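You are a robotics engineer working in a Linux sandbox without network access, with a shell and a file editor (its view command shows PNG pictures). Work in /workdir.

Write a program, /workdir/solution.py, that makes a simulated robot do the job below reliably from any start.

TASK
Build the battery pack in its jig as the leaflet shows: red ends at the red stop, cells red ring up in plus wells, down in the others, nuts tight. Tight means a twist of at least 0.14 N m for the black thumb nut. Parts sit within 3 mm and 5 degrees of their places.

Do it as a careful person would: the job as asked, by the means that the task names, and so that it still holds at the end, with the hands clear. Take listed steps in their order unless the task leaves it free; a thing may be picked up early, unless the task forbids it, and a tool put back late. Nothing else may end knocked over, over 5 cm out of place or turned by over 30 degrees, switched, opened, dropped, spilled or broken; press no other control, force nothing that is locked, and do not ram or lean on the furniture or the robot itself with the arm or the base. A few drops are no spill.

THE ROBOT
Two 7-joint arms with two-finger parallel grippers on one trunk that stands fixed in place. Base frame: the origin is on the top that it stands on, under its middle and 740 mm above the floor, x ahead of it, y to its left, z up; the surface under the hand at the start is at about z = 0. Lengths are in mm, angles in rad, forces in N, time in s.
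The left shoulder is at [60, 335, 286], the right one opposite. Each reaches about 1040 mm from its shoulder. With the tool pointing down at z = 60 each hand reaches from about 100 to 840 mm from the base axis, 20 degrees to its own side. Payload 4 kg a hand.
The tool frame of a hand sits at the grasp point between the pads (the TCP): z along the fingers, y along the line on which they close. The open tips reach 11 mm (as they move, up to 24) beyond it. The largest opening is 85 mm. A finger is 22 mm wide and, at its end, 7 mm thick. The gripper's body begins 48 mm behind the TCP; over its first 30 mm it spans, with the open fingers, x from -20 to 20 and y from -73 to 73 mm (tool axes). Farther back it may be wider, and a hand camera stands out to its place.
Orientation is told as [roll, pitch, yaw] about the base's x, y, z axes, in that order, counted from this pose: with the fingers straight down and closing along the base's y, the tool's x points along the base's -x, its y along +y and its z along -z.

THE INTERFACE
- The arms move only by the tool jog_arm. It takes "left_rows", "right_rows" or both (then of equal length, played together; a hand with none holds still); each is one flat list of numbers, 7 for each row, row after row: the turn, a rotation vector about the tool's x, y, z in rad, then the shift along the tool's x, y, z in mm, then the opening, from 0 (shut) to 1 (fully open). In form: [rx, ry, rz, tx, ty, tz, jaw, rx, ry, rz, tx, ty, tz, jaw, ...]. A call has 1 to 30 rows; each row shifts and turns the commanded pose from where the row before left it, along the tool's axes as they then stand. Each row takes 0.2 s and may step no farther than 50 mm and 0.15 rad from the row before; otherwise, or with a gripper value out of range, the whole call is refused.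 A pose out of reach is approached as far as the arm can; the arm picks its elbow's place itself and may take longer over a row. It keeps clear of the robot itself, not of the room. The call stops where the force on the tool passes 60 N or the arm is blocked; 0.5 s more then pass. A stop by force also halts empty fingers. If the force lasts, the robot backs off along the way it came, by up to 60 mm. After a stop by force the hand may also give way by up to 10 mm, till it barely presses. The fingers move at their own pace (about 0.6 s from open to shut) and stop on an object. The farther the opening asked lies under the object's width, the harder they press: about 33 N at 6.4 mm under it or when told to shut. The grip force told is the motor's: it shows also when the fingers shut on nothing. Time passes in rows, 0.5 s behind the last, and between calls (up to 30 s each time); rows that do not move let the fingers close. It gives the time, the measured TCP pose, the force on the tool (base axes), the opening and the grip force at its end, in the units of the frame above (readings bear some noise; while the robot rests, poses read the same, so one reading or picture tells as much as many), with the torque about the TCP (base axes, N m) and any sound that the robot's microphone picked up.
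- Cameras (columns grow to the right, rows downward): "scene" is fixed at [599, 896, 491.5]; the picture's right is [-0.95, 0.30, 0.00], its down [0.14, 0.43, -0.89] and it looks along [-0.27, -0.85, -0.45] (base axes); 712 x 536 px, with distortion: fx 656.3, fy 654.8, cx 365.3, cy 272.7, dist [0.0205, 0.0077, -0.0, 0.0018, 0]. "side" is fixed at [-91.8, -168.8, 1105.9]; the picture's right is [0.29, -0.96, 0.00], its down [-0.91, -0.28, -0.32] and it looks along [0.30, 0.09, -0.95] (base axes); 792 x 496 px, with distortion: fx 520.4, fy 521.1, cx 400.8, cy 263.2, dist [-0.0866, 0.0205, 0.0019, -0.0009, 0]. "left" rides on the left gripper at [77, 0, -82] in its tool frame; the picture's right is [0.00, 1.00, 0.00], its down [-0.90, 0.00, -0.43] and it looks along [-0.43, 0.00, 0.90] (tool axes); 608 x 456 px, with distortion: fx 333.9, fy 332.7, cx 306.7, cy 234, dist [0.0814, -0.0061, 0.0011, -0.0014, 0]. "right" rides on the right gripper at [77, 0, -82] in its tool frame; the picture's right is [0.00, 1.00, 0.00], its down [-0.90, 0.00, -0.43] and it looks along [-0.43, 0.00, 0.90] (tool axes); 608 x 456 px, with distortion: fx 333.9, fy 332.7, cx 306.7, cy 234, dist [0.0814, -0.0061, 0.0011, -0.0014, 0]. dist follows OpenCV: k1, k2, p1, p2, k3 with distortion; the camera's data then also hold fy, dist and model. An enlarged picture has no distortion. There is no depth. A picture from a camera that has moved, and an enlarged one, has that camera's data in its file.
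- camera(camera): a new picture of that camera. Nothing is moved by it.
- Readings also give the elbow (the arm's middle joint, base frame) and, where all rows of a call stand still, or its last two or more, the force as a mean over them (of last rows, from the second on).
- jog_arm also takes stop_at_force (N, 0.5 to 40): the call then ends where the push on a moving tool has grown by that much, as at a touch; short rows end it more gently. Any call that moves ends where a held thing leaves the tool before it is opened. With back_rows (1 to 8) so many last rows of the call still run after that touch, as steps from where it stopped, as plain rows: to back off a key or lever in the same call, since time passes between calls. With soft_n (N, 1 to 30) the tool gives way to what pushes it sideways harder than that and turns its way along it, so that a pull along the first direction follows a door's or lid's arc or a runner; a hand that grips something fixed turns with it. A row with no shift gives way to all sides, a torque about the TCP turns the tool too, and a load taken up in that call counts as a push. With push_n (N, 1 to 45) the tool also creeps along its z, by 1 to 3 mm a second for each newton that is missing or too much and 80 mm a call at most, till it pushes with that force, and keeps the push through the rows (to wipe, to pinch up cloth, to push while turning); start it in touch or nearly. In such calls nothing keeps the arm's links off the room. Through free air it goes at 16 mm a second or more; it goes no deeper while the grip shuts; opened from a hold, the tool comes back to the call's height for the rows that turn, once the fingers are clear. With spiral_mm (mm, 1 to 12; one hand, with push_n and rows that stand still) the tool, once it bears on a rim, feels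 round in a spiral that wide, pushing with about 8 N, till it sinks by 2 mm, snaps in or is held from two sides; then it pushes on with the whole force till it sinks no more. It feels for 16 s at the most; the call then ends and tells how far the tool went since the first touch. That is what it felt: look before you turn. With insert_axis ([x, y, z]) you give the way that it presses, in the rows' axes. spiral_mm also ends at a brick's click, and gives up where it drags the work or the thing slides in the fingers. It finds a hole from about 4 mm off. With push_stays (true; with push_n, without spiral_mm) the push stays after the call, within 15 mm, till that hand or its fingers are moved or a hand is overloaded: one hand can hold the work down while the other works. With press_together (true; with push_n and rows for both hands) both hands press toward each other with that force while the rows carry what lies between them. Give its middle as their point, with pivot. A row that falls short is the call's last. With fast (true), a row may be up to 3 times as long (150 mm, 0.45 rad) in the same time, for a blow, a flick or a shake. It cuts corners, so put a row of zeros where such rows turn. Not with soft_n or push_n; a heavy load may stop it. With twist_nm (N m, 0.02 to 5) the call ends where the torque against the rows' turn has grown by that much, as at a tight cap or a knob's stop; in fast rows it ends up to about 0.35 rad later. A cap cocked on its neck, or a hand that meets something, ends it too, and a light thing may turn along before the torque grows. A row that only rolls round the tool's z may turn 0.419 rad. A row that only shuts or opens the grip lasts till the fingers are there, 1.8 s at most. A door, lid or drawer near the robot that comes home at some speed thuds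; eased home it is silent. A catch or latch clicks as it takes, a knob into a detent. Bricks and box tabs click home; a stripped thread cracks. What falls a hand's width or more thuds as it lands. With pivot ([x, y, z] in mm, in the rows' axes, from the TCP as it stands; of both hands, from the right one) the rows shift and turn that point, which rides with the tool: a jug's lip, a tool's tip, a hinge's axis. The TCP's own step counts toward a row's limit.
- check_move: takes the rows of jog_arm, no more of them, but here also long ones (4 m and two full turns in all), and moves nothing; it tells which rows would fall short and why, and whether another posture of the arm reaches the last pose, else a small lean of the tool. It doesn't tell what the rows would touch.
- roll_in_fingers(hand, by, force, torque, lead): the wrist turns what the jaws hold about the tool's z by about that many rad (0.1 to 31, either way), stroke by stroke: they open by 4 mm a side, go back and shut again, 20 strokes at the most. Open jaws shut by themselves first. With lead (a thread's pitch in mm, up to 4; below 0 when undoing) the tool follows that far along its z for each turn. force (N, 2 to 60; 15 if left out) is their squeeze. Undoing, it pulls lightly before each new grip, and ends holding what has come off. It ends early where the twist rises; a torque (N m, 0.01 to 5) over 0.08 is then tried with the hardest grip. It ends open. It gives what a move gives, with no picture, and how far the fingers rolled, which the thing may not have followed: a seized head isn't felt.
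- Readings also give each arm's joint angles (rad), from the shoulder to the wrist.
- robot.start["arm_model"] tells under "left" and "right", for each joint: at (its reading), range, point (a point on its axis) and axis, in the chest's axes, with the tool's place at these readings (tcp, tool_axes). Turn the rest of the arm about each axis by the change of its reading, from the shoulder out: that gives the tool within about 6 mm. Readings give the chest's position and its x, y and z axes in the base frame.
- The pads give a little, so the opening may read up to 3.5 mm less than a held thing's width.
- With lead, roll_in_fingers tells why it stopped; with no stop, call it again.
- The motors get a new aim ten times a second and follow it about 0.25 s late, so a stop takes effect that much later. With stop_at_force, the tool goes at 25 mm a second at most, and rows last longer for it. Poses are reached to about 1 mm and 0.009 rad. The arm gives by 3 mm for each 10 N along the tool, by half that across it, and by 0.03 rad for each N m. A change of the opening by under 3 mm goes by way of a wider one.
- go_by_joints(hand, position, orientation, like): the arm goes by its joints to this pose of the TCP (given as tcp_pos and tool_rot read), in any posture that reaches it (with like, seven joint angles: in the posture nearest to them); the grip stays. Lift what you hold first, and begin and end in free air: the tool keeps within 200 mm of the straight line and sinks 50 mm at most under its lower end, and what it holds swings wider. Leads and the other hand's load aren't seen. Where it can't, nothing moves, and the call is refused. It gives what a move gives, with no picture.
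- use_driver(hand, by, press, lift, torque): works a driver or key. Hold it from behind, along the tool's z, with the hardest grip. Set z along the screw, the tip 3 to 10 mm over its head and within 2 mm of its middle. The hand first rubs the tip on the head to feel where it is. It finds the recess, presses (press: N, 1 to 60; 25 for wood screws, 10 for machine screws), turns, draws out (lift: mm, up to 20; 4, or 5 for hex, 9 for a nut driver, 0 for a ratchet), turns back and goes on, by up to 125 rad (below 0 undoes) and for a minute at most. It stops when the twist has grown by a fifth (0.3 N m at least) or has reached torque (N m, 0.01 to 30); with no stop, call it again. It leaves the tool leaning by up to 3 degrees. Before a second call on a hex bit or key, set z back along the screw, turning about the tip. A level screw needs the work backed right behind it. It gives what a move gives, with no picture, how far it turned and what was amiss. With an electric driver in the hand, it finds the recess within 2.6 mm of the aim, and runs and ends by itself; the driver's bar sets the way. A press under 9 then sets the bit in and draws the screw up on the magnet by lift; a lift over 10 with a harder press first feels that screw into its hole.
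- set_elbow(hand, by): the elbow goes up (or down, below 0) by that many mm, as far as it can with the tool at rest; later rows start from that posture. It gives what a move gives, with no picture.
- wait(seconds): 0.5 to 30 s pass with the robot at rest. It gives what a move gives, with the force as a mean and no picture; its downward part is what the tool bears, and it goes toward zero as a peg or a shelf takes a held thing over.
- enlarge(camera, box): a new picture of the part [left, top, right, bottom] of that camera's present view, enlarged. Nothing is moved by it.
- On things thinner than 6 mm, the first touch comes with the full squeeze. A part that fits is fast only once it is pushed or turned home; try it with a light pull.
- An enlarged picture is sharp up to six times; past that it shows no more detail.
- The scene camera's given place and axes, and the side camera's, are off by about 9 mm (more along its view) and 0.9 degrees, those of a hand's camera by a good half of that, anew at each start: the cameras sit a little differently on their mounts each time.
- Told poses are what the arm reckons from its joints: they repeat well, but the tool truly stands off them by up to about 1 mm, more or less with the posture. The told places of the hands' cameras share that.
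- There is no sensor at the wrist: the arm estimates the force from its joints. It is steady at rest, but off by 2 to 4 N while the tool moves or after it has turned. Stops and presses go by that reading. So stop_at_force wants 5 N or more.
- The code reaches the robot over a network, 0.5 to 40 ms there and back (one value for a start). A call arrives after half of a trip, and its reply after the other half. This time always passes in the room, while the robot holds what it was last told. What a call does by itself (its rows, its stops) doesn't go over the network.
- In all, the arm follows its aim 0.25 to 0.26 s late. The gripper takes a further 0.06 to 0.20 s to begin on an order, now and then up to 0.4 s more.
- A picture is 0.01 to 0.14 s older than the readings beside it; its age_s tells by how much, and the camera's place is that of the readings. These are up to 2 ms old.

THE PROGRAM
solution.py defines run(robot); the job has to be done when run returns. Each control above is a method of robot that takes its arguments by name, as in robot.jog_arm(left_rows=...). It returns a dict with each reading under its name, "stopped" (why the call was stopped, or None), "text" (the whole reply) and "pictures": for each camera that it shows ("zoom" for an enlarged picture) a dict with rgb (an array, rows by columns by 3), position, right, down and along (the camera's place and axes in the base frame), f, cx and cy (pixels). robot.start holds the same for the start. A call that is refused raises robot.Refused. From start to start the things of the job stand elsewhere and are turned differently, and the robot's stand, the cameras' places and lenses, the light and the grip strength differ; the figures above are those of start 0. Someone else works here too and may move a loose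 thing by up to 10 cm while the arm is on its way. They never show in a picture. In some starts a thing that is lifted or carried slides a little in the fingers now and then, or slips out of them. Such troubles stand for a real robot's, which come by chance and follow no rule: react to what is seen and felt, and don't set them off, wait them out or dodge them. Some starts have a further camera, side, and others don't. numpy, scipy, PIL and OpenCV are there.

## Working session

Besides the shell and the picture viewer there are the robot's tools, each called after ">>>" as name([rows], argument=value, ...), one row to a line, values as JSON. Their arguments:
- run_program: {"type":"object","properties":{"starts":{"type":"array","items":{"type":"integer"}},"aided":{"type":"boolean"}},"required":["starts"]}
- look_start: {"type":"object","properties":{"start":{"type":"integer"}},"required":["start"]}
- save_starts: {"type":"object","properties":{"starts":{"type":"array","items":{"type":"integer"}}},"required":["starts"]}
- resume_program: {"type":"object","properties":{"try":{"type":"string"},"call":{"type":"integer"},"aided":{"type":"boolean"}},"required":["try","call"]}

Start 0 reads:
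clock: 0.0
left_tcp_pos: [423.6, 178.1, 338.5]
left_tool_rot: [0.0, 0.0, -0.002]
left_force: [0.0, 0.0, 0.0]
left_moment: [0.0, 0.0, 0.0]
left_gripper_width: 85.2
left_gripper_force: 0.0
left_joint angles: [0.033, 0.232, -0.461, 1.517, 0.105, 1.417, 2.644]
left_elbow: [153.9, 333.1, 696.0]
right_tcp_pos: [437.3, -142.4, 268.3]
right_tool_rot: [0.0, 0.0, 0.0]
right_force: [0.0, 0.0, 0.0]
right_moment: [0.0, 0.0, 0.0]
right_gripper_width: 85.2
right_gripper_force: 0.1
right_joint angles: [0.005, 0.375, -0.637, 1.604, 0.232, 1.239, 2.457]
right_elbow: [210.9, -336.0, 678.9]
chest position: [0.0, -0.2, 285.8]
chest axes: [[1.0, 0.0, 0.0], [0.0, 1.0, 0.0], [0.0, 0.0, 1.0]]
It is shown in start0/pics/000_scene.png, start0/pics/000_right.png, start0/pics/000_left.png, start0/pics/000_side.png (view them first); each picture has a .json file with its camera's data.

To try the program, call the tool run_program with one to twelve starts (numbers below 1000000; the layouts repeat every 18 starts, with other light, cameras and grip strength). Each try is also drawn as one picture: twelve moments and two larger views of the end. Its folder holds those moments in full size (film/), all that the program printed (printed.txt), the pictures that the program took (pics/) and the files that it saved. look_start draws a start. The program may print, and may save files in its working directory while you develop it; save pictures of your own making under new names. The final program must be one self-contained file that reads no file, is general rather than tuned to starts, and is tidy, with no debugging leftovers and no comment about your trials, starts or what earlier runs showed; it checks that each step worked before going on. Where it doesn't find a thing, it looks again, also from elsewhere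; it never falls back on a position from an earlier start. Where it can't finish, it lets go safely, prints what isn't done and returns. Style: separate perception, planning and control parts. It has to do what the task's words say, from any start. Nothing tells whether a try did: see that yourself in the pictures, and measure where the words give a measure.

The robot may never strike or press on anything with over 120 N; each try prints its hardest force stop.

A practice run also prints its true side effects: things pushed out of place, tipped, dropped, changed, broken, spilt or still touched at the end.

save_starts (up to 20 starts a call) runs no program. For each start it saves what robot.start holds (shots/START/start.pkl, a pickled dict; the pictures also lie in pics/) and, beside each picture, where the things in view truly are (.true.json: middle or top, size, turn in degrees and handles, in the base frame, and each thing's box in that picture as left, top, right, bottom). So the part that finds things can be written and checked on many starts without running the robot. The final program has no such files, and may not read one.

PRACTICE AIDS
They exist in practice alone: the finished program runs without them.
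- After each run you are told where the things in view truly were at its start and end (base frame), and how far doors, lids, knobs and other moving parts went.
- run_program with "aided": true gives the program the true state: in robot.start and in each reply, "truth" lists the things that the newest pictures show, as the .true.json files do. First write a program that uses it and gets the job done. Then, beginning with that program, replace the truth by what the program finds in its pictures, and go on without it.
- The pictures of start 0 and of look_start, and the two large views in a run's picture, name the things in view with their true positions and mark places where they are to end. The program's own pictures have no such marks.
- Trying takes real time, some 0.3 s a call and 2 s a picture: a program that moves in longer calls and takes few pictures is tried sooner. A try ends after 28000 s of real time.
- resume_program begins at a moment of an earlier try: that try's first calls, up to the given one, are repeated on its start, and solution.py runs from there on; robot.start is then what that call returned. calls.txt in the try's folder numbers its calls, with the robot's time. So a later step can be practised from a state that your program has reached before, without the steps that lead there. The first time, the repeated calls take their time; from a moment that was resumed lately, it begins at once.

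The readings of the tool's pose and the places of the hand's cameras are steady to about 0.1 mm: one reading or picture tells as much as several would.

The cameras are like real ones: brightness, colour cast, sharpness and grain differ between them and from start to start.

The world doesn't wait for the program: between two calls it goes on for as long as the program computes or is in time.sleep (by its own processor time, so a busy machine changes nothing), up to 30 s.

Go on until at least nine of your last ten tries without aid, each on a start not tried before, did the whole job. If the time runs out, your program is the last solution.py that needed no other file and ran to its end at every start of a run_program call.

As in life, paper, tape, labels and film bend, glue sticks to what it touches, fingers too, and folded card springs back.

```bash
cd /workdir; ls -laR . | head -60; nproc; free -g; python3 -V; python3 -c "import cv2, numpy, scipy; print(cv2.__version__, numpy.__version__, scipy.__version__)"; cat start0/pics/*.json
```

```text
.:
total 16
drwxr-xr-x  4 agent agent 4096 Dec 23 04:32 .
drwxr-xr-x 22 root  root  4096 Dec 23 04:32 ..
drwxr-xr-x  2 agent agent 4096 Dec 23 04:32 pics
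drwxr-xr-x  3 agent agent 4096 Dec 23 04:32 start0

./pics:
total 8
drwxr-xr-x 2 agent agent 4096 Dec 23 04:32 .
drwxr-xr-x 4 agent agent 4096 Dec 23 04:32 ..

./start0:
total 12
drwxr-xr-x 3 agent agent 4096 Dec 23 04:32 .
drwxr-xr-x 4 agent agent 4096 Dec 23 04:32 ..
drwxr-xr-x 2 agent agent 4096 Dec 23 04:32 pics

./start0/pics:
total 1676
drwxr-xr-x 2 agent agent   4096 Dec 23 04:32 .
drwxr-xr-x 3 agent agent   4096 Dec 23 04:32 ..
-rw-r--r-- 1 agent agent    271 Jan  1  1970 000_left.json
-rw-r--r-- 1 agent agent 342959 Jan  1  1970 000_left.png
-rw-r--r-- 1 agent agent    268 Jan  1  1970 000_right.json
-rw-r--r-- 1 agent agent 354787 Jan  1  1970 000_right.png
-rw-r--r-- 1 agent agent    270 Jan  1  1970 000_scene.json
-rw-r--r-- 1 agent agent 425694 Jan  1  1970 000_scene.png
-rw-r--r-- 1 agent agent    276 Jan  1  1970 000_side.json
-rw-r--r-- 1 agent agent 562332 Jan  1  1970 000_side.png
2
               total        used        free      shared  buff/cache   available
Mem:               3           0           3           0           0           3
Swap:              0           0           0
Python 3.13.15
4.12.0 2.3.5 1.16.1
{"position": [347.0, 178.3, 420.6], "right": [0.0017, 1.0, 0.0014], "down": [0.9022, -0.0021, 0.4313], "along": [0.4313, 0.0005, -0.9022], "f": 333.9, "cx": 306.7, "cy": 234.0, "fy": 332.7, "dist": [0.0814, -0.0061, 0.0011, -0.0014, 0], "model": "radial", "age_s": 0.027}{"position": [360.3, -142.1, 350.3], "right": [0.0, 1.0, 0.0013], "down": [0.9021, -0.0006, 0.4316], "along": [0.4316, 0.0011, -0.9021], "f": 333.9, "cx": 306.7, "cy": 234.0, "fy": 332.7, "dist": [0.0814, -0.0061, 0.0011, -0.0014, 0], "model": "radial", "age_s": 0.03}{"position": [599.0, 896.0, 491.5], "right": [-0.9526, 0.3043, 0.0], "down": [0.1362, 0.4263, -0.8943], "along":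 [-0.2722, -0.8518, -0.4476], "f": 656.3, "cx": 365.3, "cy": 272.7, "fy": 654.8, "dist": [0.0205, 0.0077, -0.0, 0.0018, 0], "model": "radial", "age_s": 0.019}{"position": [-91.8, -168.8, 1105.9], "right": [0.2927, -0.9562, 0.0], "down": [-0.9073, -0.2777, -0.3158], "along": [0.3019, 0.0924, -0.9488], "f": 520.4, "cx": 400.8, "cy": 263.2, "fy": 521.1, "dist": [-0.0866, 0.0205, 0.0019, -0.0009, 0], "model": "radial", "age_s": 0.048}
```

View /workdir/start0/pics/000_scene.png

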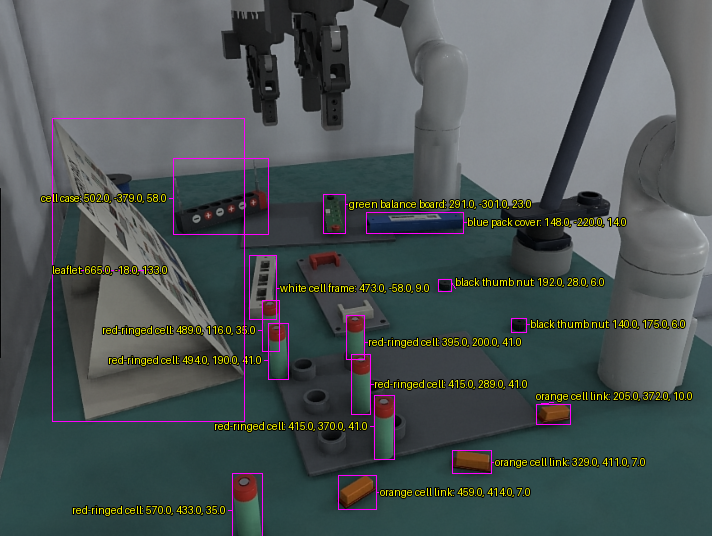

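View /workdir/start0/pics/000_right.png

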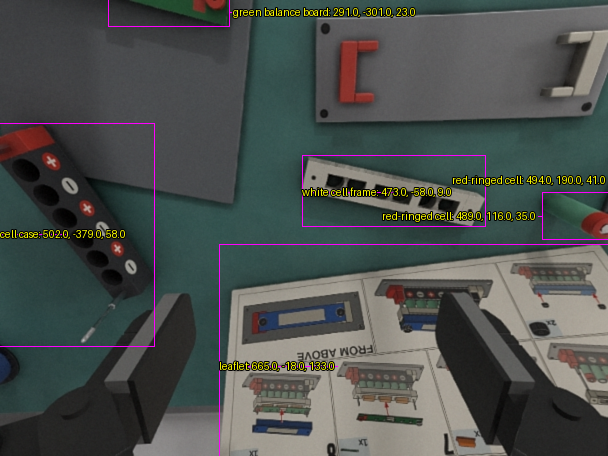

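View /workdir/start0/pics/000_left.png

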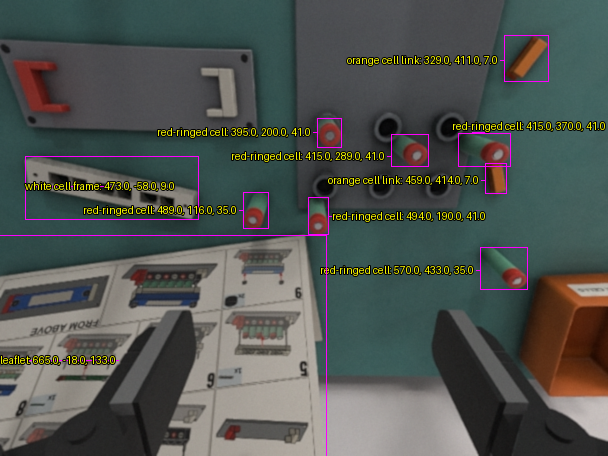

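View /workdir/start0/pics/000_side.png

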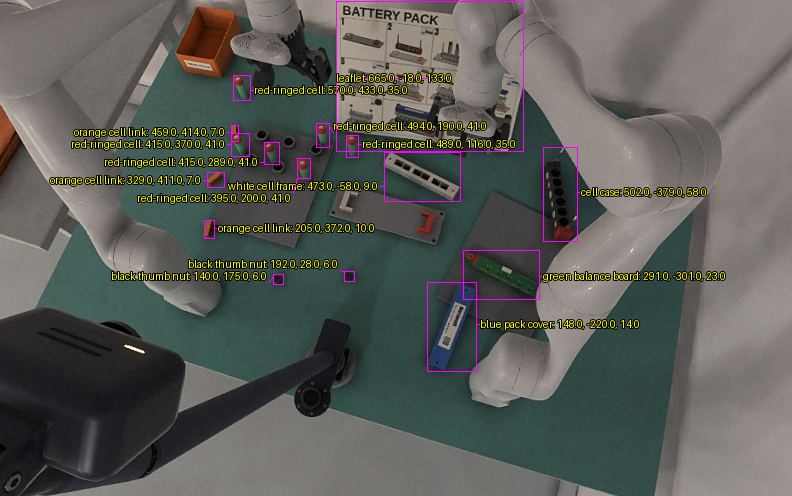

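>>> save_starts(starts=[0,1,2,3,4,5,6,7,8,9,10,11,12,13,14,15,16,17])

```text
shots/0: start.pkl, pics/000_scene.true.json, pics/000_right.true.json, pics/000_left.true.json, pics/000_side.true.json
shots/1: start.pkl, pics/000_scene.true.json, pics/000_right.true.json, pics/000_left.true.json, pics/000_side.true.json
shots/2: start.pkl, pics/000_scene.true.json, pics/000_right.true.json, pics/000_left.true.json, pics/000_side.true.json
shots/3: start.pkl, pics/000_scene.true.json, pics/000_right.true.json, pics/000_left.true.json, pics/000_side.true.json
shots/4: start.pkl, pics/000_scene.true.json, pics/000_right.true.json, pics/000_left.true.json, pics/000_side.true.json
shots/5: start.pkl, pics/000_scene.true.json, pics/000_right.true.json, pics/000_left.true.json, pics/000_side.true.json
shots/6: start.pkl, pics/000_scene.true.json, pics/000_right.true.json, pics/000_left.true.json, pics/000_side.true.json
shots/7: start.pkl, pics/000_scene.true.json, pics/000_right.true.json, pics/000_left.true.json, pics/000_side.true.json
shots/8: start.pkl, pics/000_scene.true.json, pics/000_right.true.json, pics/000_left.true.json, pics/000_side.true.json
shots/9: start.pkl, pics/000_scene.true.json, pics/000_right.true.json, pics/000_left.true.json, pics/000_side.true.json
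shots/10: start.pkl, pics/000_scene.true.json, pics/000_right.true.json, pics/000_left.true.json, pics/000_side.true.json
shots/11: start.pkl, pics/000_scene.true.json, pics/000_right.true.json, pics/000_left.true.json, pics/000_side.true.json
shots/12: start.pkl, pics/000_scene.true.json, pics/000_right.true.json, pics/000_left.true.json, pics/000_side.true.json
shots/13: start.pkl, pics/000_scene.true.json, pics/000_right.true.json, pics/000_left.true.json, pics/000_side.true.json
shots/14: start.pkl, pics/000_scene.true.json, pics/000_right.true.json, pics/000_left.true.json, pics/000_side.true.json
shots/15: start.pkl, pics/000_scene.true.json, pics/000_right.true.json, pics/000_left.true.json, pics/000_side.true.json
shots/16: start.pkl, pics/000_scene.true.json, pics/000_right.true.json, pics/000_left.true.json, pics/000_side.true.json
shots/17: start.pkl, pics/000_scene.true.json, pics/000_right.true.json, pics/000_left.true.json, pics/000_side.true.json
```

```bash
cd /workdir; ls shots/0 shots/0/pics; cat shots/0/pics/000_side.true.json; echo; python3 -c "
import pickle
d=pickle.load(open('shots/0/start.pkl','rb'))
for k,v in d.items():
    if k=='pictures':
        for c,p in v.items(): print(c,{a:(b.shape if hasattr(b,'shape') else b) for a,b in p.items()})
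    else: print(k,repr(v))
"
```

```text
shots/0:
pics
start.pkl

shots/0/pics:
000_left.json
000_left.png
000_left.true.json
000_right.json
000_right.png
000_right.true.json
000_scene.json
000_scene.png
000_scene.true.json
000_side.json
000_side.png
000_side.true.json
{"time_s": 0.0, "things": [{"name": "cell case", "centre": [502.0, -379.0, 58.0], "size": [186.0, 32.0, 108.0], "yaw": -161.0, "tilt": 3, "foot_top_z": [0.0, 116.0], "box": [543, 147, 577, 241]}, {"name": "white cell frame", "centre": [473.0, -58.0, 9.0], "size": [186.0, 32.0, 19.0], "yaw": 77.0, "tilt": 0, "foot_top_z": [0.0, 19.0], "box": [384, 152, 460, 201]}, {"name": "green balance board", "centre": [291.0, -301.0, 23.0], "size": [186.0, 32.0, 9.0], "yaw": 78.0, "tilt": 0, "foot_top_z": [18.0, 27.0], "box": [463, 250, 539, 299]}, {"name": "blue pack cover", "centre": [148.0, -220.0, 14.0], "size": [186.0, 39.0, 20.0], "yaw": 174.0, "tilt": 2, "foot_top_z": [0.0, 28.0], "box": [427, 282, 476, 371]}, {"name": "red-ringed cell", "centre": [415.0, 370.0, 41.0], "size": [21.0, 21.0, 70.0], "yaw": -109.0, "tilt": 0, "foot_top_z": [6.0, 77.0], "box": [231, 133, 249, 156]}, {"name": "red-ringed cell", "centre": [415.0, 289.0, 41.0], "size": [21.0, 21.0, 70.0], "yaw": 49.0, "tilt": 0, "foot_top_z": [6.0, 77.0], "box": [264, 142, 279, 164]}, {"name": "red-ringed cell", "centre": [395.0, 200.0, 41.0], "size": [21.0, 21.0, 70.0], "yaw": -90.0, "tilt": 0, "foot_top_z": [6.0, 77.0], "box": [297, 158, 310, 178]}, {"name": "red-ringed cell", "centre": [570.0, 433.0, 35.0], "size": [21.0, 21.0, 70.0], "yaw": -140.0, "tilt": 0, "foot_top_z": [0.0, 71.0], "box": [233, 75, 250, 100]}, {"name": "red-ringed cell", "centre": [489.0, 116.0, 35.0], "size": [21.0, 21.0, 70.0], "yaw": 41.0, "tilt": 0, "foot_top_z": [0.0, 71.0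], "box": [346, 135, 358, 157]}, {"name": "red-ringed cell", "centre": [494.0, 190.0, 41.0], "size": [21.0, 21.0, 70.0], "yaw": 39.0, "tilt": 0, "foot_top_z": [6.0, 77.0], "box": [316, 123, 329, 147]}, {"name": "orange cell link", "centre": [205.0, 372.0, 10.0], "size": [40.0, 14.0, 14.0], "yaw": 6.0, "tilt": 10, "foot_top_z": [0.0, 21.0], "box": [204, 220, 214, 238]}, {"name": "orange cell link", "centre": [329.0, 411.0, 7.0], "size": [40.0, 14.0, 14.0], "yaw": -28.0, "tilt": 0, "foot_top_z": [0.0, 14.0], "box": [207, 172, 224, 187]}, {"name": "orange cell link", "centre": [459.0, 414.0, 7.0], "size": [40.0, 14.0, 14.0], "yaw": -158.0, "tilt": 0, "foot_top_z": [0.0, 14.0], "box": [231, 125, 238, 141]}, {"name": "black thumb nut", "centre": [140.0, 175.0, 6.0], "size": [20.0, 20.0, 11.0], "yaw": -28.0, "tilt": 0, "foot_top_z": [0.0, 11.0], "box": [273, 274, 283, 284]}, {"name": "black thumb nut", "centre": [192.0, 28.0, 6.0], "size": [20.0, 20.0, 11.0], "yaw": 50.0, "tilt": 0, "foot_top_z": [0.0, 11.0], "box": [344, 271, 354, 281]}, {"name": "leaflet", "centre": [665.0, -18.0, 133.0], "size": [420.0, 193.0, 265.0], "yaw": -81.0, "tilt": 0, "foot_top_z": [0.0, 265.0], "box": [336, 1, 523, 151]}]}
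stopped None
text 'clock: 0.0\nleft_tcp_pos: [423.6, 178.1, 338.5]\nleft_tool_rot: [0.0, 0.0, -0.002]\nleft_force: [0.0, 0.0, 0.0]\nleft_moment: [0.0, 0.0, 0.0]\nleft_gripper_width: 85.2\nleft_gripper_force: 0.0\nleft_joint angles: [0.033, 0.232, -0.461, 1.517, 0.105, 1.417, 2.644]\nleft_elbow: [153.9, 333.1, 696.0]\nright_tcp_pos: [437.3, -142.4, 268.3]\nright_tool_rot: [0.0, 0.0, 0.0]\nright_force: [0.0, 0.0, 0.0]\nright_moment: [0.0, 0.0, 0.0]\nright_gripper_width: 85.2\nright_gripper_force: 0.1\nright_joint angles: [0.005, 0.375, -0.637, 1.604, 0.232, 1.239, 2.457]\nright_elbow: [210.9, -336.0, 678.9]\nchest position: [0.0, -0.2, 285.8]\nchest axes: [[1.0, 0.0, 0.0], [0.0, 1.0, 0.0], [0.0, 0.0, 1.0]]'
clock 0.0
left_tcp_pos [423.6, 178.1, 338.5]
left_tool_rot [0.0, 0.0, -0.002]
left_force [0.0, 0.0, 0.0]
left_moment [0.0, 0.0, 0.0]
left_gripper_width 85.2
left_gripper_force 0.0
left_joint angles [0.033, 0.232, -0.461, 1.517, 0.105, 1.417, 2.644]
left_elbow [153.9, 333.1, 696.0]
right_tcp_pos [437.3, -142.4, 268.3]
right_tool_rot [0.0, 0.0, 0.0]
right_force [0.0, 0.0, 0.0]
right_moment [0.0, 0.0, 0.0]
right_gripper_width 85.2
right_gripper_force 0.1
right_joint angles [0.005, 0.375, -0.637, 1.604, 0.232, 1.239, 2.457]
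right_elbow [210.9, -336.0, 678.9]
chest position [0.0, -0.2, 285.8]
chest axes [[1.0, 0.0, 0.0], [0.0, 1.0, 0.0], [0.0, 0.0, 1.0]]
scene {'position': (3,), 'right': (3,), 'down': (3,), 'along': (3,), 'f': 656.3, 'cx': 365.3, 'cy': 272.7, 'fy': 654.8, 'dist': (5,), 'model': 'radial', 'age_s': 0.019, 'rgb': (536, 712, 3)}
right {'position': (3,), 'right': (3,), 'down': (3,), 'along': (3,), 'f': 333.9, 'cx': 306.7, 'cy': 234.0, 'fy': 332.7, 'dist': (5,), 'model': 'radial', 'age_s': 0.03, 'rgb': (456, 608, 3)}
left {'position': (3,), 'right': (3,), 'down': (3,), 'along': (3,), 'f': 333.9, 'cx': 306.7, 'cy': 234.0, 'fy': 332.7, 'dist': (5,), 'model': 'radial', 'age_s': 0.027, 'rgb': (456, 608, 3)}
side {'position': (3,), 'right': (3,), 'down': (3,), 'along': (3,), 'f': 520.4, 'cx': 400.8, 'cy': 263.2, 'fy': 521.1, 'dist': (5,), 'model': 'radial', 'age_s': 0.048, 'rgb': (496, 792, 3)}
arm_model {'left': {'at': [0.03316, 0.23265, -0.46147, 1.51704, 0.10402, 1.41686, 2.64348], 'range': [[-3.05433, 3.05433], [-2.19911, 2.19911], [-3.05433, 3.05433], [0.03491, 2.53073], [-3.05433, 3.05433], [-2.04204, 2.04204], [-3.05433, 3.05433]], 'point': [[60.0, 330.0, -128.3], [60.2, 335.4, 0.0], [108.9, 340.1, 204.7], [154.4, 332.9, 410.1], [332.2, 228.6, 378.7], [424.0, 178.2, 362.4], [423.8, 178.1, 194.9]], 'axis': [[0.0, 0.0, -1.0], [0.0332, 0.9994, 0.0], [0.2304, -0.0077, 0.9731], [0.4628, 0.8805, -0.1027], [0.8672, -0.4737, -0.1539], [0.4794, 0.8776, -0.0001], [-0.0006, 0.0002, -1.0]], 'slides': [False, False, False, False, False, False, False], 'tcp': [423.7, 178.1, 52.9], 'tool_axes': [[-1.0, 0.0018, 0.0006], [0.0018, 1.0, 0.0002], [-0.0006, 0.0002, -1.0]]}, 'right': {'at': [0.00489, 0.37525, -0.63705, 1.60431, 0.23213, 1.23918, 2.4569], 'range': [[-3.05433, 3.05433], [-2.19911, 2.19911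], [-3.05433, 3.05433], [0.03491, 2.53073], [-3.05433, 3.05433], [-2.04204, 2.04204], [-3.05433, 3.05433]], 'point': [[60.0, -330.0, -128.3], [60.0, -335.4, 0.0], [137.2, -341.4, 195.8], [210.7, -335.9, 392.9], [359.8, -206.1, 326.5], [437.3, -142.6, 292.0], [437.1, -142.4, 124.5]], 'axis': [[0.0, 0.0, 1.0], [-0.0048, 1.0, 0.0], [-0.3665, -0.0018, -0.9304], [-0.5573, 0.8012, 0.218], [-0.7324, -0.5981, 0.3255], [-0.6324, 0.7747, 0.0005], [0.0002, -0.0004, 1.0]], 'slides': [False, False, False, False, False, False, False], 'tcp': [437.1, -142.4, -17.5], 'tool_axes': [[-1.0, 0.0, 0.0002], [0.0, 1.0, 0.0004], [-0.0002, 0.0004, -1.0]]}}
```

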